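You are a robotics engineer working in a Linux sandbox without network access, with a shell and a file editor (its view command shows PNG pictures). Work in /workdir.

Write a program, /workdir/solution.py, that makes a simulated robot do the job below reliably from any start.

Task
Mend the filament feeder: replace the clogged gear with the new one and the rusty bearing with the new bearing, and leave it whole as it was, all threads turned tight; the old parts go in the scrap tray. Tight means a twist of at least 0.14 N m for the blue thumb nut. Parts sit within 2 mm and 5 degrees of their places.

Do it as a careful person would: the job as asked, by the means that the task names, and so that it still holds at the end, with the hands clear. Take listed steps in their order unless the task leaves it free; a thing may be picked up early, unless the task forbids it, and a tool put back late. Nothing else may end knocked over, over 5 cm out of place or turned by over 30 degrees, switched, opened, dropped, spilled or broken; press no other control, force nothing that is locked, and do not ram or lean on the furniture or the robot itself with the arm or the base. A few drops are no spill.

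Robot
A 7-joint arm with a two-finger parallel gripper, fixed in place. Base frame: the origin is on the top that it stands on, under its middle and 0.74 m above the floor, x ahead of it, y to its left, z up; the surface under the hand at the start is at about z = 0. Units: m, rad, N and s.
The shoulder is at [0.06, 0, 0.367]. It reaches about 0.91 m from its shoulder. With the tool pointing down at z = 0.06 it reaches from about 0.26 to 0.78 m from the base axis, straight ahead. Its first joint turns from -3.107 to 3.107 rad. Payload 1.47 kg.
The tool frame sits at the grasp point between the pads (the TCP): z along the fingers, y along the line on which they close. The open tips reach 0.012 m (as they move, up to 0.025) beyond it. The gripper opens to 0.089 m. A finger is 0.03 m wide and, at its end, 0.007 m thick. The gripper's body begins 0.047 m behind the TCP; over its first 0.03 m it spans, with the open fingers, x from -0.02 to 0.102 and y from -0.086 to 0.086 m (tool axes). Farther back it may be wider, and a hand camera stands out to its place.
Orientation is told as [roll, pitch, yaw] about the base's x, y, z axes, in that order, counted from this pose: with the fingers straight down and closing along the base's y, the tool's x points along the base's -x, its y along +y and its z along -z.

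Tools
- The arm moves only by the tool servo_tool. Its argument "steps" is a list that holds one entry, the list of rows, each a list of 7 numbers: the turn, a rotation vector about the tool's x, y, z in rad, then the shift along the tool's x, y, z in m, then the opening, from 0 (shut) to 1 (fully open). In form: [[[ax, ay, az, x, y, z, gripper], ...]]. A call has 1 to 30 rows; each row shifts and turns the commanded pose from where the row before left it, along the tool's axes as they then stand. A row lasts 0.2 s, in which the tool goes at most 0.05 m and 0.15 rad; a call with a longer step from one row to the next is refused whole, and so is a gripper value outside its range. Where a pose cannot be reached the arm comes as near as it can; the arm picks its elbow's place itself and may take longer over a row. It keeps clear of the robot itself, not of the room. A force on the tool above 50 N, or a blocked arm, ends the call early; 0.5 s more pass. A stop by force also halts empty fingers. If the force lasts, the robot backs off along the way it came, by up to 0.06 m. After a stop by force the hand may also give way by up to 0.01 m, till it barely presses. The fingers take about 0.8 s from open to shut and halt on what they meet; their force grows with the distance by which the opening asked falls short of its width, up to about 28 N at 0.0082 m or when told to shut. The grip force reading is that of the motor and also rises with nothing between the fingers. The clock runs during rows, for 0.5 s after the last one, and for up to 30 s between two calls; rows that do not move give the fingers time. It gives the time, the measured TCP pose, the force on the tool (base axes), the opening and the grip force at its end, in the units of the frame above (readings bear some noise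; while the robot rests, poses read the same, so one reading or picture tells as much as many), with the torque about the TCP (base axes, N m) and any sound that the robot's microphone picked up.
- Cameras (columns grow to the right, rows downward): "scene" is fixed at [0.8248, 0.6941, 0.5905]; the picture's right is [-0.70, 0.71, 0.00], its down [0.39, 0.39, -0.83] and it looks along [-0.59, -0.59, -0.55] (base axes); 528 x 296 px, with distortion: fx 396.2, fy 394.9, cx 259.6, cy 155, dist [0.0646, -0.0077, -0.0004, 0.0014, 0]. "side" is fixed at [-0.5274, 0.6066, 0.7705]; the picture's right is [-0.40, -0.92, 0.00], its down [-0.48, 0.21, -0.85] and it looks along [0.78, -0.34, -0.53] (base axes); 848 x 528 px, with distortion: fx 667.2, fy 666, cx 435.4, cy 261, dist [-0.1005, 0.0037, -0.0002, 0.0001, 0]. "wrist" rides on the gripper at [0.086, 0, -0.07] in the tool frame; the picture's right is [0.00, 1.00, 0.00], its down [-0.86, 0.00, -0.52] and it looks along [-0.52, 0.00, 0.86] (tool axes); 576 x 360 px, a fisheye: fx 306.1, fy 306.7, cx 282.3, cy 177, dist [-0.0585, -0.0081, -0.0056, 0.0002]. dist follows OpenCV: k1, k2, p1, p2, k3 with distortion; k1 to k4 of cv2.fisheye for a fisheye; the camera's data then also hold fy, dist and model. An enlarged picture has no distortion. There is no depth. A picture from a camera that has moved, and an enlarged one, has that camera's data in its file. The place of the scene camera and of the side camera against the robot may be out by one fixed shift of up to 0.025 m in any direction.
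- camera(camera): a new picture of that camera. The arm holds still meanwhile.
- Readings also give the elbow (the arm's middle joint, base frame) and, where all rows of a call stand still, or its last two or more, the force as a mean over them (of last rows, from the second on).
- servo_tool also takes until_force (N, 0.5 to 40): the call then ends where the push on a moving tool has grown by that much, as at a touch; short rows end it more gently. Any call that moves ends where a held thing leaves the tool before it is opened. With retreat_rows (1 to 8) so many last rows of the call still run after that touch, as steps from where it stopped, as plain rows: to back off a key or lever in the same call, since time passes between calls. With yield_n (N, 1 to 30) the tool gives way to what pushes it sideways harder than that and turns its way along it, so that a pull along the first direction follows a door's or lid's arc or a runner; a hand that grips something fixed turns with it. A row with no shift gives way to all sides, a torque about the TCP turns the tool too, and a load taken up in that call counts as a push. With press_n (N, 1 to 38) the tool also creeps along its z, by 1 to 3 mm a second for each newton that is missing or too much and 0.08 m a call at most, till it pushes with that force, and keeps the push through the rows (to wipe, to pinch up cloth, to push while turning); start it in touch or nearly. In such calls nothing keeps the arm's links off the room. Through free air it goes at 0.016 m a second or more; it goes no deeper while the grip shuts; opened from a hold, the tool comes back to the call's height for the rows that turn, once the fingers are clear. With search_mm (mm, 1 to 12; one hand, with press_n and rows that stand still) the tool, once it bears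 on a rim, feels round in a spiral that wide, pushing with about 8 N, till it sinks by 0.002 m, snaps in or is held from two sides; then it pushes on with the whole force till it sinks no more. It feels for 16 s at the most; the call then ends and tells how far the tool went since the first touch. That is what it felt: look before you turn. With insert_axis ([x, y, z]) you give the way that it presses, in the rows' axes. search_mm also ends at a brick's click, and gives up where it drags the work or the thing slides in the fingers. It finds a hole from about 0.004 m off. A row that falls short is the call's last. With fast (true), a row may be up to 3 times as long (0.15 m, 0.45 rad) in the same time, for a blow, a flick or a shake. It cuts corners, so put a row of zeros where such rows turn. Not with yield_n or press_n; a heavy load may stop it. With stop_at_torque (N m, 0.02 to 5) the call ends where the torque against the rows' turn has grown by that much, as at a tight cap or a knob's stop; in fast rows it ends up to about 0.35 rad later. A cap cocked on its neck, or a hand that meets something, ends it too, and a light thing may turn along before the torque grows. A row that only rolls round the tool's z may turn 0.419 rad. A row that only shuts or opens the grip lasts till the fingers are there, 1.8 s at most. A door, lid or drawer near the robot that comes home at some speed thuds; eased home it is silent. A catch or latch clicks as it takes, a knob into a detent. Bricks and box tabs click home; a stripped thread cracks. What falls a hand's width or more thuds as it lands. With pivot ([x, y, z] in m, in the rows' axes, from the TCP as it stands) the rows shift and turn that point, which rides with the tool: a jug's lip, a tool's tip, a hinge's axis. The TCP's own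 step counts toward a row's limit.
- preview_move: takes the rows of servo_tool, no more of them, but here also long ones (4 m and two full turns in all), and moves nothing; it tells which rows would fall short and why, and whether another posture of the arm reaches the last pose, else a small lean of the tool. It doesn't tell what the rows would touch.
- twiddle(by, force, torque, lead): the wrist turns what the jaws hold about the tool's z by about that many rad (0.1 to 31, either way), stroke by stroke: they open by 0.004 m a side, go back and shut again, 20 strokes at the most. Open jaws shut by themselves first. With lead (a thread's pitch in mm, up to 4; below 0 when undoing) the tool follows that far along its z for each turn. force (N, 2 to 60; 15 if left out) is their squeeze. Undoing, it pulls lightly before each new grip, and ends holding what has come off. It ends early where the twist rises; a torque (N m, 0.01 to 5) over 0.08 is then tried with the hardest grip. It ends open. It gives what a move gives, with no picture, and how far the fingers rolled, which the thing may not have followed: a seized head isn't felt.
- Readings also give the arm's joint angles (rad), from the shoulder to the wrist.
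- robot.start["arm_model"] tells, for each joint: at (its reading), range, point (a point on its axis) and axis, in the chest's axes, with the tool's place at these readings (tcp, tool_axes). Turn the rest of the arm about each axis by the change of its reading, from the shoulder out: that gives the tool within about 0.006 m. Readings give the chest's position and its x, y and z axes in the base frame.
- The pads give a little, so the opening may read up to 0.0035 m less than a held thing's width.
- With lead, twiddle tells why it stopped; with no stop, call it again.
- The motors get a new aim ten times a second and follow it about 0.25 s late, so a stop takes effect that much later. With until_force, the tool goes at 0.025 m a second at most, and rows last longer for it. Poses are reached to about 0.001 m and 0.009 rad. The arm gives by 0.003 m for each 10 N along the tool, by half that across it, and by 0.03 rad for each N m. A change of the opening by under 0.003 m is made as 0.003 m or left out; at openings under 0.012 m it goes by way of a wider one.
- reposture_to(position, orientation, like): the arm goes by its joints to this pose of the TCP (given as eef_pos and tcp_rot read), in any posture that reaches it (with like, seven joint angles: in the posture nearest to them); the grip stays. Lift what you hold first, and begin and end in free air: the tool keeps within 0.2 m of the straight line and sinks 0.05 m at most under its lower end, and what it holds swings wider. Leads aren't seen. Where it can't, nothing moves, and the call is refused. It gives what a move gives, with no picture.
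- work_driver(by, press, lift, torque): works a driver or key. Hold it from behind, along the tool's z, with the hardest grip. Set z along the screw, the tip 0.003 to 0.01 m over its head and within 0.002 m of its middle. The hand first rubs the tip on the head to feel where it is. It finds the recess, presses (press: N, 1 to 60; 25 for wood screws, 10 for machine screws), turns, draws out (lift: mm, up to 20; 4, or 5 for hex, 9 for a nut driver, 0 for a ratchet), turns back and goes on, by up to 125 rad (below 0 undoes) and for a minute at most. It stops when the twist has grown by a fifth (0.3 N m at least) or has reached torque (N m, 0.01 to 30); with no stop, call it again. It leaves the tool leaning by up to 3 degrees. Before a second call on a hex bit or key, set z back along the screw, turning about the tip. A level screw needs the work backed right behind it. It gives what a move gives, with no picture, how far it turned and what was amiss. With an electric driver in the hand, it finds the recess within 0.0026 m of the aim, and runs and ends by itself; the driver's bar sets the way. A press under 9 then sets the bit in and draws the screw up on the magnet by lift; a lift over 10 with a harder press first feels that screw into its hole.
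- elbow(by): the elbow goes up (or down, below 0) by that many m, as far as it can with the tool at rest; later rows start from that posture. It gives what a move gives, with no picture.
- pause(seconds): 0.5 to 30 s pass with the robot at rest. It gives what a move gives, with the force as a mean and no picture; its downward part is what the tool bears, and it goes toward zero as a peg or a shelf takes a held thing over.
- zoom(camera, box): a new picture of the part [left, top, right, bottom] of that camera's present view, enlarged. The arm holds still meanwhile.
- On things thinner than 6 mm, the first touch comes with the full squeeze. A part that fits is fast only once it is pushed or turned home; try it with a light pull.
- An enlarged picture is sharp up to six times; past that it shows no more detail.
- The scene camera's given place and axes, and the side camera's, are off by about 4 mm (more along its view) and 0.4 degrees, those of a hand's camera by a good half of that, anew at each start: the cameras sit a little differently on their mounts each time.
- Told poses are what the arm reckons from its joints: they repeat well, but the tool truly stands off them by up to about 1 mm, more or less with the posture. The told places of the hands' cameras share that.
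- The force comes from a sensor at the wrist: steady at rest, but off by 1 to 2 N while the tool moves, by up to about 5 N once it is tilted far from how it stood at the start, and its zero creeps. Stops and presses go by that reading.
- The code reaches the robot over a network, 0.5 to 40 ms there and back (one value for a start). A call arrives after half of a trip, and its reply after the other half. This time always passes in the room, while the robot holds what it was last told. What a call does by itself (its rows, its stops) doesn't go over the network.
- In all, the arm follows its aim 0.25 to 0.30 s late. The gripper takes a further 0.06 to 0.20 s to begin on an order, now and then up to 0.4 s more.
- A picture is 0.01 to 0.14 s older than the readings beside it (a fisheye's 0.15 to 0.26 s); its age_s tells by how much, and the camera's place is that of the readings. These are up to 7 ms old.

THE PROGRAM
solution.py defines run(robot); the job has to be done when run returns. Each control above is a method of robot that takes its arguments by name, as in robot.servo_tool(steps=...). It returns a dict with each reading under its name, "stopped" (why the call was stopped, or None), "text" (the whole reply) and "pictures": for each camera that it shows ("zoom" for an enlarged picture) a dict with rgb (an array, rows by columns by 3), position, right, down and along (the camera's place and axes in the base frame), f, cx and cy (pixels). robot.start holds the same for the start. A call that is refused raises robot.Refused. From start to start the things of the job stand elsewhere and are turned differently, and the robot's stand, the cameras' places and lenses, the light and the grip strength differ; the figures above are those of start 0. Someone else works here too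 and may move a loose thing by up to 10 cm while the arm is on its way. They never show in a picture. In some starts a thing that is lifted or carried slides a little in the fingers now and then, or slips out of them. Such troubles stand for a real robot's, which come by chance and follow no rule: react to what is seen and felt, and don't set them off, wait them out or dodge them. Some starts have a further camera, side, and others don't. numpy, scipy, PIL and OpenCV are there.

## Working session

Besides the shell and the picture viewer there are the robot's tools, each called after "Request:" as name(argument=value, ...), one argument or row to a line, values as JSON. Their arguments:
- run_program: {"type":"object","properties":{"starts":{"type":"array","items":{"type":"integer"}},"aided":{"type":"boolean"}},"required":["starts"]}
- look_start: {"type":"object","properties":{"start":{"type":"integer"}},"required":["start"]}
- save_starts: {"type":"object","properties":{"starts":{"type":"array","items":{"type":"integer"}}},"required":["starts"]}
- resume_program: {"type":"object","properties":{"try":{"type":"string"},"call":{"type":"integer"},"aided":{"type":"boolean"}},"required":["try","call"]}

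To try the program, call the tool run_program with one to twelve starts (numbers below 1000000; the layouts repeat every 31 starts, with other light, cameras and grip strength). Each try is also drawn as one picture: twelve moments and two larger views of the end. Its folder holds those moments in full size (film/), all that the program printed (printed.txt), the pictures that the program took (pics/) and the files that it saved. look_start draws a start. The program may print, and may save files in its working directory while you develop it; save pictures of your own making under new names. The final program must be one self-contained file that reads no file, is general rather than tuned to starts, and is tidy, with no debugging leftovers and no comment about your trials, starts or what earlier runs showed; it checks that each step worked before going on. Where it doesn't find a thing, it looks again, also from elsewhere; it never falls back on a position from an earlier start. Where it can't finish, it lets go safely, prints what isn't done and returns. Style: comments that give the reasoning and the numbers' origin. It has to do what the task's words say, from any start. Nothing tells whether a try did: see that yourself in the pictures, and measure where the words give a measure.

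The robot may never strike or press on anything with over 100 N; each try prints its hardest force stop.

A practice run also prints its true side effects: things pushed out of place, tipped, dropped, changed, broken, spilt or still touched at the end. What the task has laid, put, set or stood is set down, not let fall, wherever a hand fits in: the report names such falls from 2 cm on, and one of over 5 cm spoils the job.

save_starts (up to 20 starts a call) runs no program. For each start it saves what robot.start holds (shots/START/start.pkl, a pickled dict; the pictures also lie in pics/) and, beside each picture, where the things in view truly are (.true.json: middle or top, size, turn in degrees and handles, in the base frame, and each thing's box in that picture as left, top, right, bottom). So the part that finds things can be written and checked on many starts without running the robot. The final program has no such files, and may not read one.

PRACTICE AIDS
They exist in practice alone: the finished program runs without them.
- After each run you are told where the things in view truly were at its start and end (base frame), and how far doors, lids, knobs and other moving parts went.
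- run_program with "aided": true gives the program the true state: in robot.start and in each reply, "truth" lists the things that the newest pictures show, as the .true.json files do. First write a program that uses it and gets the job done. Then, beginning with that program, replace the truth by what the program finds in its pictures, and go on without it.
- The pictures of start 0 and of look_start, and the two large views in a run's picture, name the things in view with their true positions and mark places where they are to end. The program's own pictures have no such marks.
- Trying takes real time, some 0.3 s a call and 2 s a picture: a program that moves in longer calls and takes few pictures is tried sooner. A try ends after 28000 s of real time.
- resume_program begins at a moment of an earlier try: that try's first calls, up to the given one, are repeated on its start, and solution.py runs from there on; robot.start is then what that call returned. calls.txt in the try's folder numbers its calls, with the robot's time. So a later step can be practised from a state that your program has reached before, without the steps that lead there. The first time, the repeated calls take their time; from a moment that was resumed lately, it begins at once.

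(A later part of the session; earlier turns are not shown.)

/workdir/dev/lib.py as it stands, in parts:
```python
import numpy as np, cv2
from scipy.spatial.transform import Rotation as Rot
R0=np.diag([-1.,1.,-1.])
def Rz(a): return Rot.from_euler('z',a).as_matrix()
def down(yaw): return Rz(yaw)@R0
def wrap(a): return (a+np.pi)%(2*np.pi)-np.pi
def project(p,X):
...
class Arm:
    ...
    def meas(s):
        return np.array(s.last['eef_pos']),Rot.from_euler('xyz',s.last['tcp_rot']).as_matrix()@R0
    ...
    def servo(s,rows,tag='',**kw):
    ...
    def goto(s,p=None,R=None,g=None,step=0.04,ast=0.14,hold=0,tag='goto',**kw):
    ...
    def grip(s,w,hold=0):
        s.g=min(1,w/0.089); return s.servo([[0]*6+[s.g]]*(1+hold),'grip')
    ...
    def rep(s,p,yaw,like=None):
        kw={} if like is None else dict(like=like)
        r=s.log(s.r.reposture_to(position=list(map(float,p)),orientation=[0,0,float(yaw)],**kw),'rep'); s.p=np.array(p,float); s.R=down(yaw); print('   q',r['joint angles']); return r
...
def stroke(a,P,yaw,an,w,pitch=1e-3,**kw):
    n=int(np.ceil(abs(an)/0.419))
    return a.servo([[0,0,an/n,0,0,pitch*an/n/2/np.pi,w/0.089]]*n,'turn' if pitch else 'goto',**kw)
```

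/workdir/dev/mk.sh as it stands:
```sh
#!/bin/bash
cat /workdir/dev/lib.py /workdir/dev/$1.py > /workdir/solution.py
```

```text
goto t=276.4 p=[0.3383,-0.1745,0.1244] F=[-0.5,0.1,-0.8] M=[0.02,-0.07,-0.01] o=0.0 STOP:stopped in row 3: the held thing left the tool; th
grip t=286.6 p=[0.3384,-0.175,0.0814] F=[-0.7,0.0,-0.7] M=[-0.02,-0.07,0.0] o=0.0215 
grip t=291.9 p=[0.3162,-0.1754,0.0763] F=[-3.4,-1.2,-0.1] M=[-0.06,0.02,-0.05] o=0.014 
goto t=302.7 p=[0.4523,-0.1594,0.0313] F=[-0.5,0.2,-0.1] M=[-0.01,-0.03,-0.01] o=0.014 STOP:stopped in row 17: the force on the tool changed b
grip t=304.8 p=[0.4524,-0.1594,0.0313] F=[-0.4,0.1,-0.6] M=[0.0,-0.05,0.0] o=0.026 
grip t=318.6 p=[0.0636,-0.2687,0.0263] F=[-0.2,0.1,-0.6] M=[0.0,-0.01,0.0] o=0.014 
low t=334.2 p=[0.3209,-0.1751,0.0913] F=[-0.8,0.1,0.1] M=[0.02,-0.05,-0.01] o=0.014 STOP:stopped in row 18: the force on the tool changed b
LOWER new gear 16.7

start 22: the program ran to its end; ended at 663 s after 503 calls; force stops 0; side effects: none; picture: runs/018_start22/film.png
truly, at the start (base frame, m): new gear middle [0.376, -0.334, 0.008], turned 30.0 degrees; new bearing middle [0.514, -0.358, 0.006], turned 33.0 degrees; feeder cover middle [0.18, -0.286, 0.072], turned 135.0 degrees; blue thumb nut middle [0.212, -0.318, 0.082], turned 135.0 degrees; blue thumb nut middle [0.149, -0.255, 0.082], turned 135.0 degrees; red hand knob middle [0.18, -0.286, 0.085], turned 135.0 degrees; feeder scrap top [0.051, -0.256, 0.004], turned -123.0 degrees
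truly, at the end (base frame, m): new gear middle [0.18, -0.287, 0.057], turned 32.0 degrees; new bearing middle [0.167, -0.273, 0.057], turned 26.0 degrees; feeder cover middle [0.18, -0.287, 0.072], turned 135.0 degrees; blue thumb nut middle [0.212, -0.318, 0.083], turned 149.0 degrees; blue thumb nut middle [0.149, -0.255, 0.083], turned -57.0 degrees; red hand knob middle [0.18, -0.286, 0.085], turned 64.0 degrees; clogged gear middle [0.033, -0.261, 0.012], turned 96.0 degrees; rusty bearing middle [0.071, -0.263, 0.01], turned 88.0 degrees; feeder scrap top [0.052, -0.256, 0.004], turned -123.0 degrees; scrap tray middle [0.052, -0.256, 0.014], turned -123.0 degrees; spares block middle [0.35, -0.399, 0.006], turned 135.0 degrees; leaflet middle [-0.076, -0.445, 0.133], turned 141.0 degrees
0.02] o=0.0221 
grip t=601.1 p=[0.1489,-0.2544,0.1013] F=[0.0,0.1,0.3] M=[0.0,-0.02,0.0] o=0.03 
grip t=605.7 p=[0.1481,-0.255,0.1011] F=[-2.3,1.6,9.9] M=[-0.07,-0.17,-0.03] o=0.0221 
turn t=606.6 p=[0.1479,-0.2548,0.1012] F=[-1.0,0.1,4.5] M=[-0.02,-0.14,-0.03] o=0.0221 STOP:stopped in row 2: the torque grew by the amount as
grip t=607.7 p=[0.1479,-0.2547,0.1011] F=[0.2,-0.1,0.4] M=[0.01,0.01,0.0] o=0.0295 
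grip t=612.6 p=[0.1486,-0.2544,0.103] F=[0.3,-0.3,0.6] M=[0.02,-0.23,-0.02] o=0.0221 
turn t=613.4 p=[0.1486,-0.2544,0.103] F=[-0.1,-0.3,0.4] M=[0.02,-0.13,-0.01] o=0.0221 
turn t=614.2 p=[0.1486,-0.2544,0.103] F=[-0.5,0.5,1.2] M=[-0.07,0.14,0.01] o=0.0221 
turn t=615.0 p=[0.1486,-0.2545,0.103] F=[0.3,-0.5,0.7] M=[0.02,0.04,0.02] o=0.0221 
turn t=615.8 p=[0.1486,-0.2544,0.103] F=[0.0,0.2,2.1] M=[0.04,-0.11,0.0] o=0.0221 
turn t=616.5 p=[0.1486,-0.2544,0.103] F=[0.7,-0.4,0.1] M=[0.0,-0.05,0.0] o=0.0221 
turn t=617.3 p=[0.1486,-0.2544,0.103] F=[0.1,0.3,0.4] M=[0.0,-0.1,-0.02] o=0.0221 
turn t=618.1 p=[0.1486,-0.2545,0.103] F=[0.4,-0.1,0.6] M=[-0.04,0.08,-0.02] o=0.0221 
turn t=618.9 p=[0.1486,-0.2545,0.1029] F=[-0.1,0.1,0.4] M=[-0.02,-0.02,0.01] o=0.0221 
turn t=619.6 p=[0.1486,-0.2545,0.1029] F=[-0.3,-0.3,0.5] M=[0.05,-0.08,-0.02] o=0.0221 
turn t=620.4 p=[0.1486,-0.2545,0.1029] F=[-0.1,0.0,0.8] M=[0.05,0.01,0.02] o=0.0221 
turn t=621.2 p=[0.1486,-0.2545,0.1029] F=[0.0,-0.2,0.6] M=[0.03,-0.01,-0.01] o=0.0221 
turn t=622.0 p=[0.1486,-0.2545,0.1029] F=[0.7,0.7,1.9] M=[0.0,-0.04,-0.02] o=0.0221 
turn t=622.8 p=[0.1485,-0.2545,0.1029] F=[0.2,-0.6,0.2] M=[0.06,0.01,0.01] o=0.0221 
turn t=623.5 p=[0.1485,-0.2545,0.1029] F=[0.4,0.3,1.9] M=[0.07,-0.02,0.01] o=0.0221 
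turn t=624.3 p=[0.1485,-0.2545,0.1029] F=[-0.2,-0.5,0.4] M=[-0.03,-0.08,-0.03] o=0.0221 
grip t=625.7 p=[0.1485,-0.2545,0.1029] F=[-0.2,0.1,0.3] M=[-0.01,-0.04,-0.02] o=0.034 
grip t=637.0 p=[0.3013,-0.2798,0.0266] F=[-0.1,-0.6,0.7] M=[0.07,-0.05,0.0] o=0.0281 
low t=650.5 p=[0.1803,-0.286,0.1059] F=[-0.5,0.0,0.8] M=[0.0,-0.09,-0.01] o=0.0281 STOP:stopped in row 9: the force on the tool changed by
LOWER red hand knob 1.0
grip t=651.7 p=[0.1802,-0.286,0.1059] F=[-0.6,0.1,0.3] M=[-0.01,-0.12,-0.01] o=0.04 
grip t=653.9 p=[0.1798,-0.2857,0.1301] F=[-0.3,0.0,0.4] M=[0.01,-0.07,-0.01] o=0.0108 
push t=659.4 p=[0.1797,-0.2854,0.117] F=[-0.7,1.1,4.2] M=[0.11,-0.01,-0.01] o=0.0108 heard=snap STOP:stopped in row 25: the force on the tool changed b

start 26: the program ran to its end; ended at 281 s after 213 calls; force stops 0; side effects: none; picture: runs/018_start26/film.png
truly, at the start (base frame, m): new gear middle [0.342, -0.362, 0.008], turned 167.0 degrees; new bearing middle [0.135, -0.366, 0.006], turned -55.0 degrees; feeder cover middle [0.225, -0.43, 0.072], turned 90.0 degrees; blue thumb nut middle [0.225, -0.475, 0.082], turned 90.0 degrees; blue thumb nut middle [0.225, -0.385, 0.082], turned 90.0 degrees; red hand knob middle [0.225, -0.43, 0.085], turned 90.0 degrees; feeder scrap top [0.195, -0.2, 0.004], turned 90.0 degrees; scrap tray middle [0.195, -0.2, 0.014], turned 90.0 degrees; leaflet middle [-0.053, -0.476, 0.133], turned 80.0 degrees; spares block middle [0.265, -0.63, 0.006], turned 90.0 degrees
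truly, at the end (base frame, m): new gear middle [0.342, -0.362, 0.008], turned 167.0 degrees; new bearing middle [0.135, -0.366, 0.006], turned -55.0 degrees; feeder cover middle [0.355, -0.459, 0.005], turned 90.0 degrees; blue thumb nut middle [0.196, -0.55, 0.007], turned -150.0 degrees; blue thumb nut middle [0.306, -0.53, 0.007], turned -152.0 degrees; red hand knob middle [0.225, -0.31, 0.007], turned 90.0 degrees; clogged gear middle [0.225, -0.43, 0.057], turned 90.0 degrees; rusty bearing middle [0.225, -0.41, 0.058], turned 91.0 degrees; feeder scrap top [0.195, -0.2, 0.004], turned 90.0 degrees; scrap tray middle [0.195, -0.2, 0.014], turned 90.0 degrees; spares block middle [0.265, -0.63, 0.006], turned 90.0 degrees; leaflet middle [-0.053, -0.476, 0.133], turned 80.0 degrees
] o=0.022 
turn t=182.1 p=[0.2244,-0.3853,0.1085] F=[-0.5,-3.3,-0.8] M=[-0.12,-0.03,-0.01] o=0.022 
grip t=183.2 p=[0.225,-0.3842,0.1097] F=[0.0,0.1,-0.1] M=[-0.01,-0.01,0.0] o=0.03 
grip t=187.7 p=[0.225,-0.3857,0.1096] F=[-0.6,-1.7,-0.2] M=[-0.18,0.01,0.01] o=0.022 
turn t=190.2 p=[0.2242,-0.3859,0.1102] F=[-1.7,-1.8,-1.6] M=[0.02,0.19,-0.02] o=0.022 
grip t=191.4 p=[0.2251,-0.3843,0.1099] F=[0.0,0.4,-0.3] M=[-0.06,0.0,0.0] o=0.0296 
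grip t=195.8 p=[0.2249,-0.3855,0.1102] F=[-0.1,-1.5,0.0] M=[-0.03,0.0,0.02] o=0.022 
turn t=198.3 p=[0.2242,-0.3855,0.1109] F=[-3.4,-1.3,0.0] M=[-0.14,0.02,-0.01] o=0.022 
goto t=199.3 p=[0.2242,-0.3855,0.1109] F=[-1.6,-2.3,0.1] M=[-0.05,0.08,0.0] o=0.022 STOP:stopped in row 2: the force on the tool changed by
grip t=200.4 p=[0.2245,-0.3848,0.1111] F=[0.1,0.3,0.0] M=[-0.05,0.0,0.0] o=0.03 
grip t=205.0 p=[0.2252,-0.3853,0.1087] F=[-0.6,-2.4,0.1] M=[-0.06,-0.03,-0.01] o=0.022 
turn t=207.5 p=[0.2245,-0.3854,0.1099] F=[-2.3,-1.2,0.4] M=[-0.13,-0.02,0.0] o=0.022 
strokes 10
goto t=222.5 p=[0.3049,-0.5298,0.0269] F=[0.1,0.5,0.0] M=[-0.07,0.0,0.0] o=0.022 STOP:stopped in row 17: the force on the tool changed b
grip t=224.4 p=[0.3049,-0.5298,0.0268] F=[0.1,0.5,-0.2] M=[-0.07,0.01,0.0] o=0.0338 
grip t=229.6 p=[0.2252,-0.4301,0.0915] F=[0.0,0.2,0.1] M=[-0.04,0.0,0.0] o=0.0361 
goto t=239.9 p=[0.3547,-0.4593,0.0248] F=[0.0,0.8,0.4] M=[-0.06,0.03,0.0] o=0.0361 STOP:stopped in row 14: the force on the tool changed b
grip t=242.1 p=[0.3548,-0.4595,0.0248] F=[0.0,0.4,0.0] M=[-0.06,0.0,0.01] o=0.0475 
grip t=249.2 p=[0.2243,-0.4096,0.0779] F=[-0.4,0.3,0.2] M=[-0.07,0.0,0.02] o=0.022 
goto t=251.3 p=[0.2247,-0.4095,0.1284] F=[-0.1,0.4,-0.4] M=[-0.05,-0.02,-0.01] o=0.0 STOP:stopped in row 4: the held thing left the tool; th
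goto t=259.7 p=[0.2257,-0.4109,0.1133] F=[-0.3,-0.3,2.2] M=[-0.07,-0.01,-0.01] o=0.0262 STOP:stopped in row 2: the force on the tool changed by
grip t=261.2 p=[0.2249,-0.4097,0.1125] F=[-0.2,0.2,0.3] M=[-0.02,-0.04,0.01] o=0.0 
goto t=269.8 p=[0.225,-0.411,0.1133] F=[0.6,-0.7,2.6] M=[-0.12,-0.04,0.02] o=0.0262 STOP:stopped in row 2: the force on the tool changed by
grip t=271.3 p=[0.2243,-0.4098,0.112] F=[0.1,0.5,0.0] M=[-0.07,0.0,0.01] o=0.0 
goto t=279.9 p=[0.2255,-0.4104,0.1127] F=[0.3,0.7,3.0] M=[0.03,-0.05,0.0] o=0.0357 STOP:stopped in row 2: the force on the tool changed by
grip t=281.5 p=[0.2243,-0.409,0.1121] F=[0.2,0.4,-0.1] M=[-0.07,0.02,0.0] o=0.0

start 29: the program ran to its end; ended at 272 s after 213 calls; force stops 2, the hardest at 50 N; side effects: none; picture: runs/018_start29/film.png
truly, at the start (base frame, m): new gear middle [0.545, 0.225, 0.008], turned -21.0 degrees; new bearing middle [0.653, 0.191, 0.006], turned 168.0 degrees; feeder cover middle [0.43, 0.225, 0.072], turned 180.0 degrees; blue thumb nut middle [0.475, 0.225, 0.082], turned 180.0 degrees; blue thumb nut middle [0.385, 0.225, 0.082], turned 180.0 degrees; red hand knob middle [0.43, 0.225, 0.085], turned 180.0 degrees; clogged gear middle [0.43, 0.225, 0.057], turned 180.0 degrees; rusty bearing middle [0.41, 0.225, 0.057], turned 180.0 degrees; feeder scrap top [0.2, 0.195, 0.004], turned 180.0 degrees; leaflet middle [0.522, 0.03, 0.133], turned 176.0 degrees
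truly, at the end (base frame, m): new gear middle [0.545, 0.225, 0.008], turned -21.0 degrees; new bearing middle [0.653, 0.191, 0.006], turned 168.0 degrees; feeder cover middle [0.43, 0.355, 0.005], turned 180.0 degrees; blue thumb nut middle [0.51, 0.316, 0.007], turned -63.0 degrees; blue thumb nut middle [0.349, 0.315, 0.007], turned -61.0 degrees; red hand knob middle [0.311, 0.225, 0.007], turned -180.0 degrees; clogged gear middle [0.43, 0.225, 0.057], turned 180.0 degrees; rusty bearing middle [0.41, 0.225, 0.059], turned -178.0 degrees; feeder scrap top [0.2, 0.195, 0.004], turned 180.0 degrees; leaflet middle [0.522, 0.03, 0.133], turned 176.0 degrees; scrap tray middle [0.2, 0.195, 0.014], turned 180.0 degrees; spares block middle [0.63, 0.265, 0.006], turned 180.0 degrees
=[0.06,-0.04,-0.02] o=0.022 
turn t=193.4 p=[0.3855,0.2245,0.1114] F=[0.3,-3.6,0.0] M=[0.06,-0.09,-0.03] o=0.022 
goto t=194.5 p=[0.3855,0.2244,0.1113] F=[-0.1,-1.7,-0.1] M=[0.06,-0.11,0.01] o=0.022 STOP:stopped in row 3: the force on the tool changed by
grip t=195.4 p=[0.3852,0.225,0.1114] F=[-0.4,-0.2,-0.3] M=[0.04,-0.07,0.01] o=0.0296 
grip t=199.8 p=[0.3853,0.2247,0.1089] F=[1.8,-0.2,-0.3] M=[0.06,0.0,-0.03] o=0.022 
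turn t=202.3 p=[0.3849,0.2249,0.1094] F=[-0.3,-0.1,0.0] M=[0.02,-0.06,0.01] o=0.022 
strokes 10
goto t=216.1 p=[0.3498,0.3147,0.027] F=[-0.1,-0.7,0.1] M=[0.15,-0.03,0.0] o=0.022 STOP:stopped in row 15: the force on the tool changed b
grip t=218.0 p=[0.3498,0.3146,0.0269] F=[-0.2,-0.8,-0.1] M=[0.13,-0.03,0.0] o=0.0338 
grip t=223.1 p=[0.4299,0.225,0.0906] F=[-0.1,-0.5,-0.6] M=[0.07,-0.02,0.01] o=0.0361 
goto t=232.7 p=[0.4301,0.3546,0.0247] F=[0.0,-0.4,-0.1] M=[0.05,-0.03,0.0] o=0.0361 STOP:stopped in row 12: the force on the tool changed b
grip t=234.7 p=[0.4301,0.3545,0.0246] F=[-0.2,-0.3,-0.2] M=[0.04,-0.04,0.0] o=0.0471 
grip t=241.5 p=[0.4092,0.2246,0.078] F=[-0.2,-0.1,-0.2] M=[0.11,-0.07,0.0] o=0.022 
goto t=243.5 p=[0.4097,0.2244,0.1277] F=[0.1,-0.6,-0.7] M=[0.09,0.0,0.0] o=0.0 STOP:stopped in row 4: the held thing left the tool; th
goto t=251.4 p=[0.4102,0.2244,0.1126] F=[0.0,-0.2,1.2] M=[0.05,-0.03,0.0] o=0.0357 STOP:stopped in row 2: the force on the tool changed by
grip t=252.9 p=[0.4094,0.2244,0.1127] F=[-0.4,-0.3,-0.4] M=[0.06,-0.06,-0.01] o=0.0 
goto t=259.9 p=[0.4095,0.2241,0.1125] F=[-0.7,0.1,2.2] M=[0.06,-0.02,0.02] o=0.0365 stops so far=1,the hardest at 50 N STOP:stopped in row 3: the force on the tool passed its
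goto t=260.9 p=[0.4105,0.2239,0.1131] F=[-0.9,-0.7,4.5] M=[0.11,-0.02,-0.04] o=0.027 stops so far=1,the hardest at 50 N STOP:stopped in row 2: the force on the tool changed by
grip t=262.4 p=[0.4094,0.2238,0.1126] F=[-0.1,-0.5,-0.7] M=[0.07,-0.02,0.0] o=0.0 stops so far=1,the hardest at 50 N 
goto t=269.0 p=[0.4093,0.2232,0.1129] F=[-0.2,-0.3,0.2] M=[0.06,-0.1,-0.01] o=0.0357 stops so far=2,the hardest at 50 N STOP:stopped in row 3: the force on the tool passed its
goto t=270.1 p=[0.4097,0.2231,0.1128] F=[-1.4,-1.0,1.3] M=[0.06,-0.09,0.0] o=0.0357 stops so far=2,the hardest at 50 N STOP:stopped in row 2: the force on the tool changed by
grip t=271.6 p=[0.4097,0.223,0.1128] F=[-0.3,-0.6,-0.4] M=[0.08,-0.05,-0.01] o=0.0 stops so far=2,the hardest at 50 N
```

```bash
cd /workdir; for d in runs/018_*; do echo "== ${d#runs/018_}"; cut -c1-150 $d/ev.txt | sed 's/  */ /g; s/stopped in row//' | grep -v "MISS\|passed\|the force on" ; done
```

```text
== start1
SLIDE rusty bearing lift t=254 [ 0.6 0.1 20.4 0. 0.1]->[ 2. -0.2 22.4 1. 1.1]
FAIL gear 0.0251
ABORT
== start10
STOP rusty bearing t=255  4: the held thing left th at [0.4094, 0.2743, 0.1275] None
SLIDE rusty bearing lift t=256 [ 1. 0.2 19.9 0. 0.2]->[ 0.6 -0.5 68.5 2. 4.2]
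LOST rusty bearing now [0.02 0. 0.059] tilt 2
ABORT
== start13
SLIDE rusty bearing lift t=251 [3.000e-01 3.000e-01 1.990e+01 0.000e+00 3.599e+02]->[ 1.3 0.1 22. 2. 2.9]
brg 0.0100 0.089
nut 9 15 0.24
nut 9 15 0.02
knob 0.1165 snap
DONE
== start14
SLIDE rusty bearing lift t=257 [ 0.1 0.2 21.5 0. 0.1]->[ 2.2 -0.1 25.3 3. 5.1]
brg 0.0103 0.0897
nut 8 15 0.02
nut 9 4 0.26
FAIL knob 0.0082
ABORT
== start15
STOP rusty bearing t=258  4: the held thing left th at [0.2244, -0.4101, 0.1296] None
SLIDE rusty bearing lift t=259 [5.00e-01 2.00e-01 2.08e+01 0.00e+00 3.60e+02]->[-0.4 -0.6 68.7 4. 4. ]
LOST rusty bearing now [0.02 0. 0.061] tilt 4
ABORT
== start19
STOP rusty bearing t=252  3: the held thing left th at [0.3398, -0.1744, 0.124] None
SLIDE rusty bearing lift t=253 [ 1.000e-01 -2.000e-01 2.100e+01 0.000e+00 1.799e+02]->[ 0.4 0.4 65.9 3. 178.8]
LOST rusty bearing now [0.02 0. 0.058] tilt 3
STOP rusty bearing t=264  3: the held thing left th at [0.3391, -0.1746, 0.1245] None
SLIDE rusty bearing lift t=265 [ 0.3 -0.4 21.3 3. 178.7]->[6.000e-01 1.000e-01 6.550e+01 3.000e+00 1.746e+02]
LOST rusty bearing now [0.02 0. 0.059] tilt 3
STOP rusty bearing t=276  3: the held thing left th at [0.3383, -0.1745, 0.1244] None
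SLIDE rusty bearing lift t=277 [ 0.7 -0.4 21. 3. 174.6]->[ 1.6 0.3 64.4 1. 172.6]
LOST rusty bearing now [0.02 0. 0.06] tilt 1
FAIL gear 0.0167
ABORT
== start2
TRAY moved [0. 0.003 0. ]
brg 0.0091 0.0877
nut 8 15 0.03
nut 4 15 0.01
knob 0.117 snap
DONE
== start22
brg 0.0097 0.0872
nut 8 15 -0.02
nut 9 15 -0.02
knob 0.117 snap
DONE
== start26
STOP rusty bearing t=251  4: the held thing left th at [0.2247, -0.4095, 0.1284] None
SLIDE rusty bearing lift t=252 [ 0.4 -0.7 20.9 0. 0.1]->[ 0.5 -0.3 70.4 1. 1.1]
LOST rusty bearing now [0.02 0. 0.058] tilt 1
ABORT
== start29
STOP rusty bearing t=244  4: the held thing left th at [0.4097, 0.2244, 0.1277] None
SLIDE rusty bearing lift t=244 [ 0.8 -0.4 21. 0. 0. ]->[ 0.2 -0.7 68.7 2. 2. ]
LOST rusty bearing now [0.02 0. 0.059] tilt 2
ABORT
== start3
FAIL gear 0.0374
ABORT
== start8
STOP rusty bearing t=257  3: the held thing left th at [0.289, -0.1249, 0.1219] None
SLIDE rusty bearing lift t=258 [ 0.6 0.4 21.2 0. 180. ]->[ 0.9 -0. 62.9 3. 178. ]
LOST rusty bearing now [0.02 0. 0.059] tilt 3
STOP rusty bearing t=270  3: the held thing left th at [0.2881, -0.1244, 0.1247] None
SLIDE rusty bearing lift t=270 [ 1.2 0.3 20.6 3. 178.2]->[9.000e-01 1.000e-01 6.290e+01 5.000e+00 1.722e+02]
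LOST rusty bearing now [0.02 0. 0.062] tilt 5
STOP rusty bearing t=282  4: the held thing left th at [0.2874, -0.1251, 0.1295] None
SLIDE rusty bearing lift t=283 [ 1.7 0.4 21.2 5. 172.2]->[ 39.3 -61.9 118.6 90. 14.2]
LOST rusty bearing now [0.058 0.061 0.011] tilt 90
ABORT
```

```bash
cd /workdir && for s in 26 19; do awk '{print substr($0,1,110)}' runs/018_start$s/calls.txt | sed -n '/ 24[2-9]\./p' | head -12; echo; done; head -c 300 runs/018_start26/calls.txt
```

```text
173 242.1 s servo_tool
174 243.4 s servo_tool
175 245.1 s servo_tool
176 245.2 s zoom
177 246.4 s servo_tool
178 247.5 s servo_tool
179 249.2 s servo_tool

171 242.0 s servo_tool
172 242.0 s zoom
173 243.1 s servo_tool
174 244.5 s servo_tool
175 246.2 s servo_tool
176 246.2 s zoom
177 247.5 s servo_tool
178 248.4 s servo_tool

1 0.8 s servo_tool
2 3.8 s reposture_to
3 4.8 s servo_tool
4 4.8 s camera
5 6.6 s servo_tool
6 7.5 s servo_tool
7 9.1 s servo_tool
8 10.0 s servo_tool
9 10.0 s zoom
10 11.2 s servo_tool
11 12.1 s servo_tool
12 12.1 s zoom
13 13.7 s servo_tool
14 14.7 s servo_tool
15 14.7 s zoom
16 15.8 s servo_tool
```

```bash
cd /workdir && python - <<'EOF'
s=open('dev/lib.py').read()
s=s.replace("import numpy as np, cv2\n","import numpy as np, cv2\ndef print(*x):\n    with open('log.txt','a') as f: f.write(' '.join(map(str,x))+'\\n')\n",1)
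open('dev/lib.py','w').write(s)
EOF
cat > dev/e12.py <<'EOF'
def run(robot):
    a=Arm(robot)
    def tz():
        r=robot.camera(camera='wrist')
        for t in r['truth']:
            if t['name']=='rusty bearing': print('   T',t['centre'],t['yaw'],t['tilt']); return np.array(t['centre'])
    X=tz();Y=down(a.last['tcp_rot'][2])
    a.goto([*X[:2],.082],Y);a.goto([*X[:2],.070],step=.001,until_force=3,tag='touch');z=a.last['eef_pos'][2]
    a.goto([*X[:2],z+.0015]);a.grip(0,2);print(a.last['finger_force'])
    for i in range(9): a.goto(a.p+[0,0,.001],tag='up')
    tz()
    for i in range(6):
        stroke(a,0,0,(.25 if i==0 else .5)*(-1)**i,0,-1e-9);a.goto(a.p+[0,0,.001],tag='up')
        if i%2: tz()
EOF
dev/mk.sh e12
```

```text
(no output)
```

Request:
resume_program(
  try="018_start26",
  call=177,
  aided=true,
)

```text
start 26: the program ran to its end; ended at 271 s after 31 calls; force stops 0; side effects: feeder idler old is still touched; picture: runs/019_start26/film.png
truly, at the start (base frame, m): new gear middle [0.342, -0.362, 0.008], turned 167.0 degrees; new bearing middle [0.135, -0.366, 0.006], turned -55.0 degrees; feeder cover middle [0.225, -0.43, 0.072], turned 90.0 degrees; blue thumb nut middle [0.225, -0.475, 0.082], turned 90.0 degrees; blue thumb nut middle [0.225, -0.385, 0.082], turned 90.0 degrees; red hand knob middle [0.225, -0.43, 0.085], turned 90.0 degrees; feeder scrap top [0.195, -0.2, 0.004], turned 90.0 degrees; scrap tray middle [0.195, -0.2, 0.014], turned 90.0 degrees; leaflet middle [-0.053, -0.476, 0.133], turned 80.0 degrees; spares block middle [0.265, -0.63, 0.006], turned 90.0 degrees
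truly, at the end (base frame, m): new gear middle [0.342, -0.362, 0.008], turned 167.0 degrees; new bearing middle [0.135, -0.366, 0.006], turned -55.0 degrees; feeder cover middle [0.355, -0.459, 0.005], turned 90.0 degrees; blue thumb nut middle [0.196, -0.55, 0.007], turned -150.0 degrees; blue thumb nut middle [0.306, -0.53, 0.007], turned -152.0 degrees; red hand knob middle [0.225, -0.31, 0.007], turned 90.0 degrees; clogged gear middle [0.225, -0.43, 0.057], turned 90.0 degrees; rusty bearing middle [0.225, -0.41, 0.069], turned 105.0 degrees; feeder scrap top [0.195, -0.2, 0.004], turned 90.0 degrees; scrap tray middle [0.195, -0.2, 0.014], turned 90.0 degrees; spares block middle [0.265, -0.63, 0.006], turned 90.0 degrees; leaflet middle [-0.053, -0.476, 0.133], turned 80.0 degrees
```

```bash
cd /workdir && cat $(ls -d runs/* | tail -1)/log.txt | cut -c1-120
```

```text
   T [0.225, -0.41, 0.057] 90.0 0
touch t=250.1 p=[0.225,-0.4114,0.0736] F=[0.0,0.3,0.1] M=[-0.07,-0.01,0.0] o=0.0338 STOP:stopped in row 11: the force on
grip t=252.3 p=[0.2244,-0.4107,0.0752] F=[-2.2,0.7,0.1] M=[-0.08,0.0,-0.02] o=0.022 
28.3
up t=253.9 p=[0.2244,-0.4107,0.0752] F=[0.2,-1.2,-3.5] M=[-0.1,0.01,-0.04] o=0.022 
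up t=254.6 p=[0.2244,-0.4107,0.0752] F=[0.7,-2.2,-6.2] M=[-0.12,-0.03,-0.04] o=0.022 
up t=255.3 p=[0.2244,-0.4107,0.0752] F=[1.0,-3.3,-8.7] M=[-0.13,-0.04,0.0] o=0.022 
up t=256.1 p=[0.2244,-0.4107,0.0752] F=[1.4,-4.3,-11.2] M=[-0.16,-0.04,-0.01] o=0.022 
up t=256.8 p=[0.2244,-0.4107,0.0752] F=[1.9,-5.3,-13.4] M=[-0.19,-0.04,-0.01] o=0.022 
up t=257.6 p=[0.2243,-0.4105,0.0754] F=[1.5,-5.8,-15.1] M=[-0.21,-0.06,0.0] o=0.022 
up t=258.3 p=[0.2242,-0.4103,0.0759] F=[0.9,-5.8,-16.2] M=[-0.2,-0.06,-0.01] o=0.022 
up t=259.1 p=[0.2242,-0.4101,0.0764] F=[1.0,-5.9,-16.2] M=[-0.2,-0.06,0.0] o=0.022 
up t=259.8 p=[0.2245,-0.4098,0.078] F=[1.0,-6.0,-18.5] M=[-0.17,-0.07,0.0] o=0.022 
   T [0.225, -0.41, 0.057] 90.0 0
turn t=260.6 p=[0.2246,-0.4096,0.0789] F=[0.8,-3.4,-14.8] M=[-0.13,-0.01,0.06] o=0.022 
up t=261.3 p=[0.2246,-0.4095,0.0789] F=[0.7,-4.1,-16.1] M=[-0.16,-0.03,0.06] o=0.022 
turn t=262.2 p=[0.2241,-0.4096,0.0807] F=[-0.3,-3.2,-12.7] M=[-0.09,-0.06,-0.07] o=0.022 
up t=263.0 p=[0.2241,-0.4096,0.0807] F=[0.5,-3.7,-13.8] M=[-0.11,-0.05,-0.06] o=0.022 
   T [0.225, -0.41, 0.06] 104.0 0
turn t=264.0 p=[0.2247,-0.4096,0.0825] F=[0.3,-0.8,-11.5] M=[-0.15,-0.02,0.05] o=0.022 
up t=264.7 p=[0.2247,-0.4096,0.0825] F=[-0.4,0.6,-16.7] M=[-0.13,-0.01,0.05] o=0.022 
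turn t=265.6 p=[0.2246,-0.4102,0.0845] F=[-2.1,1.9,-12.5] M=[0.0,0.0,-0.08] o=0.022 
up t=266.4 p=[0.2246,-0.4102,0.0846] F=[-2.5,0.1,-15.3] M=[-0.02,0.0,0.02] o=0.022 
   T [0.225, -0.41, 0.063] 105.0 0
turn t=267.4 p=[0.225,-0.4103,0.0868] F=[-2.2,1.8,-11.0] M=[-0.02,0.04,0.04] o=0.022 
up t=268.1 p=[0.225,-0.4103,0.0868] F=[-1.0,0.7,-10.4] M=[-0.02,0.02,0.01] o=0.022 
turn t=270.0 p=[0.2246,-0.4101,0.0898] F=[-1.1,-0.2,1.1] M=[-0.02,-0.02,0.0] o=0.022 
up t=270.8 p=[0.2246,-0.4099,0.0896] F=[-0.5,0.2,-0.2] M=[-0.04,-0.06,0.0] o=0.022 
   T [0.225, -0.41, 0.069] 105.0 0
```

```bash
cd /workdir
cat > dev/e13.py <<'EOF'
def run(robot):
    a=Arm(robot)
    def tz():
        r=robot.camera(camera='wrist');p,R=a.meas()
        for t in r['truth']:
            if t['name']=='new gear': print('   T',t['centre'],t['yaw'],t['tilt'],(R.T@(t['centre']-p)*1000).round(1))
    X=np.array([.32,-.175,0]);Y=down(a.last['tcp_rot'][2]);tz()
    for off in ([0,0],[.002,0],[0,.003],[-.003,.002]):
        a.goto([*a.p[:2],.119],Y,step=.004);a.rep([*(X[:2]+off),.119],a.last['tcp_rot'][2])
        r=a.goto([*a.p[:2],.10],step=.001,until_force=7,tag='low')
        if r['stopped']:
            r=a.servo([[0]*7]*3,'search',press_n=5,search_mm=5);print([l for l in r['text'].split('\n') if 'touch' in l or 'felt' in l or 'search' in l])
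        tz()
EOF
dev/mk.sh e13
```

```text
(no output)
```

Request:
resume_program(
  try="018_start3",
  call=237,
  aided=true,
)

```text
start 3: the program ran to its end; ended at 362 s after 21 calls; force stops 0; side effects: feeder gear is still touched; picture: runs/020_start3/film.png
truly, at the start (base frame, m): new gear middle [0.208, -0.185, 0.008], turned -11.0 degrees; new bearing middle [0.278, -0.249, 0.006], turned 63.0 degrees; feeder cover middle [0.32, -0.175, 0.072], turned 0.0 degrees; blue thumb nut middle [0.275, -0.175, 0.082], turned 0.0 degrees; blue thumb nut middle [0.365, -0.175, 0.082], turned 0.0 degrees; red hand knob middle [0.32, -0.175, 0.085], turned 0.0 degrees; rusty bearing middle [0.34, -0.175, 0.057], turned 0.0 degrees; feeder scrap top [0.55, -0.145, 0.004], turned 0.0 degrees; leaflet middle [0.428, 0.102, 0.133], turned -14.0 degrees; scrap tray middle [0.55, -0.145, 0.014], turned 0.0 degrees; pleated filter middle [0.79, -0.2, 0.025], turned 2.0 degrees
truly, at the end (base frame, m): new gear middle [0.32, -0.175, 0.057], turned -21.0 degrees; new bearing middle [0.278, -0.249, 0.006], turned 63.0 degrees; feeder cover middle [0.35, -0.305, 0.005], turned 0.0 degrees; blue thumb nut middle [0.219, -0.255, 0.007], turned 117.0 degrees; blue thumb nut middle [0.42, -0.255, 0.007], turned 116.0 degrees; red hand knob middle [0.441, -0.175, 0.007], turned 0.0 degrees; clogged gear middle [0.546, -0.161, 0.012], turned -16.0 degrees; rusty bearing middle [0.556, -0.125, 0.01], turned -17.0 degrees; feeder scrap top [0.55, -0.143, 0.004], turned 0.0 degrees; spares block middle [0.12, -0.215, 0.006], turned 0.0 degrees; scrap tray middle [0.55, -0.143, 0.014], turned 0.0 degrees; leaflet middle [0.428, 0.102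, 0.133], turned -14.0 degrees
```

```bash
cd /workdir && cat $(ls -d runs/* | tail -1)/log.txt | grep -v "^   q\|^rep" | cut -c1-330
```

```text
   T [0.32, -0.175, 0.094] -20.0 0 [-0.1  0.1 18.8]
low t=320.6 p=[0.3202,-0.1749,0.1003] F=[0.0,-0.1,-0.1] M=[0.01,0.0,0.01] o=0.0139 
   T [0.32, -0.175, 0.081] -20.0 0 [-0.2  0.2 19.3]
low t=325.1 p=[0.3224,-0.1753,0.1144] F=[-0.1,0.1,0.3] M=[-0.03,-0.02,0.0] o=0.0139 STOP:stopped in row 8: the force on the tool changed by
search t=332.1 p=[0.3206,-0.1747,0.0752] F=[-0.2,0.3,0.7] M=[-0.03,-0.01,0.0] o=0.0139 the tool went since the first touch=[-0.0019,0.0005,-0.0391] STOP:stopped in row 3: it sank and bears again, or is h
['the tool went since the first touch: [-0.0019, 0.0005, -0.0391]']
   T [0.32, -0.175, 0.057] -20.0 0 [-0.6  0.4 18.2]
low t=337.8 p=[0.32,-0.1723,0.1144] F=[-0.1,0.1,0.3] M=[-0.04,-0.02,0.0] o=0.0139 STOP:stopped in row 8: the force on the tool changed by
search t=346.0 p=[0.3203,-0.1746,0.0752] F=[-0.3,0.0,0.4] M=[-0.01,-0.06,0.0] o=0.0139 the tool went since the first touch=[0.0003,-0.0022,-0.0391] STOP:stopped in row 3: it sank and bears again, or is h
['the tool went since the first touch: [0.0003, -0.0022, -0.0391]']
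   T [0.32, -0.175, 0.057] -20.0 0 [-0.3  0.5 18.2]
low t=351.8 p=[0.3174,-0.173,0.1142] F=[-0.2,0.2,0.3] M=[-0.01,-0.03,0.01] o=0.0139 STOP:stopped in row 9: the force on the tool changed by
search t=361.8 p=[0.3205,-0.1748,0.075] F=[-0.5,-0.2,1.1] M=[0.01,-0.07,0.01] o=0.0139 the tool went since the first touch=[0.0031,-0.0015,-0.039] STOP:stopped in row 3: it sank and bears again, or is h
['the tool went since the first touch: [0.0031, -0.0015, -0.039]']
   T [0.32, -0.175, 0.057] -21.0 0 [-0.4  0.2 18. ]
```

```bash
cd /workdir
cat > dev/col.py <<'EOF'
import sys,glob,pickle,numpy as np,cv2
sys.path.insert(0,'dev');from lib import project,Rz
import builtins
for d in sorted(glob.glob('runs/01[67]_*')):
    o=d[9:].ljust(8)
    p=pickle.load(open(d+'/f0.pkl','rb'));T={t['name']:t for t in p['truth']}
    c=np.array(T['feeder cover']['centre']);c[2]=0;R=Rz(np.radians(T['feeder cover']['yaw']))
    def hs(p,X):
        hsv=cv2.cvtColor(cv2.GaussianBlur(p['rgb'],(0,0),1).astype(np.float32)/255,cv2.COLOR_RGB2HSV)
        uv=project(p,X).round().astype(int);uv=uv[(uv>=0).all(1)&(uv<hsv.shape[1::-1]).all(1)]
        if not len(uv): return ' '*12
        v=hsv[uv[:,1],uv[:,0]];v[:,0]=(v[:,0]+60)%360-60;m=np.median(v,0);return f'{m[0]:4.0f},{m[1]*100:2.0f},{m[2]*100:2.0f} |'
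    for X in ([[0,0,.092],[.005,0,.092],[-.005,0,.092]],[[x,y,.089] for x in(-.045,.045) for y in(-.0075,.0075)]+[[.052,0,.089],[.038,0,.089]],[[.026,.011,.076],[-.026,.011,.076],[.026,-.011,.076],[-.026,-.011,.076]],[[x,y,.005] for x in(-.04,.04,0) for y in(-.031,.031)],[[x,y,0] for x in(-.04,.04,0) for y in(-.06,.06)]):
        o+=hs(p,c+np.array(X)@R.T)
    for f,n in(('o1','scrap tray'),('g0','new gear')):
        p=pickle.load(open(d+f'/{f}.pkl','rb'));T={t['name']:t for t in p['truth']}
        if n=='new gear':
            hsv=cv2.cvtColor(p['rgb'].astype(np.float32)/255,cv2.COLOR_RGB2HSV);u,v=project(p,T[n]['centre'])[0].astype(int);w=hsv[max(0,v-70):v+70,u-70:u+70].reshape(-1,3);m=np.median(w[(w[:,0]<80)],0);o+=f'{m[0]:4.0f},{m[1]*100:2.0f},{m[2]*100:2.0f} |'
        else: o+=hs(p,np.array(T[n]['centre'])+np.random.randn(20,3)*[.01,.01,0]) if n in T else ' '*12
    g=p['rgb'][20:120,20:120].astype(np.float32);o+=f" noise {np.std(g-cv2.GaussianBlur(g,(0,0),3)):.1f}"
    builtins.print(o)
builtins.print({k:v for k,v in p.items() if k not in('rgb','truth','tcp')})
EOF
echo "          knob        nut        cover       stand       table      tray      gear"; python dev/col.py
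```

```text
          knob        nut        cover       stand       table      tray      gear
start0     3,72,59 | 219,67,54 |  47,80,63 |  19,79,50 | 214,31,37 |   5,64,52 |  41,80,50 | noise 0.9
start11    2,73,66 | 219,68,63 |  47,80,70 |  20,80,57 | 214,34,50 |   4,55,60 |  42,80,45 | noise 0.9
start12    3,74,67 | 219,62,56 |  45,82,71 |  19,81,57 | 213,28,47 |              40,81,54 | noise 0.9
start24    2,69,64 | 219,69,64 |  47,77,70 |  19,76,55 | 214,35,52 |              42,77,54 | noise 1.4
start30    2,69,58 | 219,70,56 |  48,77,62 |  20,75,48 | 212,38,33 |   4,62,46 |  43,79,41 | noise 1.0
start5     2,70,60 | 219,70,57 |  47,78,64 |  20,77,52 | 213,35,43 | 210, 6,13 |  44,76,60 | noise 2.4
start33    2,72,66 | 219,68,62 |  47,80,70 |  19,80,56 | 215,35,47 |   4,60,64 |  42,79,46 | noise 0.7
start34    3,73,75 | 219,67,70 |  47,80,81 |  20,78,67 | 214,32,36 |   4,61,61 |  42,77,48 | noise 4.6
start36    2,70,77 | 219,66,71 |  47,78,81 |  19,76,66 | 214,31,55 |   4,53,76 |  43,76,75 | noise 2.0
start37    3,76,61 | 219,64,51 |  43,84,65 |  18,85,51 | 217,25,40 |   5,61,58 |  39,80,48 | noise 1.2
start38    2,73,62 | 220,63,55 |  45,79,67 |  19,79,55 | 215,30,42 |   5,63,49 |  41,79,47 | noise 1.7
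start40    3,74,69 | 220,64,58 |  44,81,74 |  18,80,59 | 214,23,30 |   6,66,59 |  38,83,51 | noise 0.7
start48    4,74,67 | 219,64,57 |  45,81,72 |  18,78,52 | 111,44,45 |   6,63,53 |  40,80,58 | noise 2.0
start51    2,71,69 | 220,65,60 |  45,79,73 |  19,79,59 | 216,28,45 |   4,60,63 |  40,79,59 | noise 1.5
start52    3,70,74 | 218,66,68 |  48,77,79 |  20,76,64 | 211,31,52 |   5,61,67 |  42,79,59 | noise 0.9
start53    2,72,56 | 219,69,51 |  46,79,60 |  19,80,49 | 214,33,36 |   5,63,53 |  42,78,53 | noise 0.8
start59    1,70,64 | 220,68,59 |  45,78,67 |  18,78,55 | 218,33,47 |   3,58,57 |  40,79,48 | noise 5.4
start61    3,73,56 | 218,68,49 |  46,80,61 |  19,80,45 | 213,31,30 |   6,65,54 |  41,82,41 | noise 1.7
{'position': array([0.4142, 0.27  , 0.2152]), 'right': array([ 6.044e-01, -7.968e-01, -7.000e-04]), 'down': array([-0.683 , -0.5185,  0.5144]), 'along': array([-0.4102, -0.3104, -0.8575]), 'f': 1333.0, 'cx': 289.3, 'cy': 795.1, 'age_s': 0.249, 'opening': 0.0889}
```

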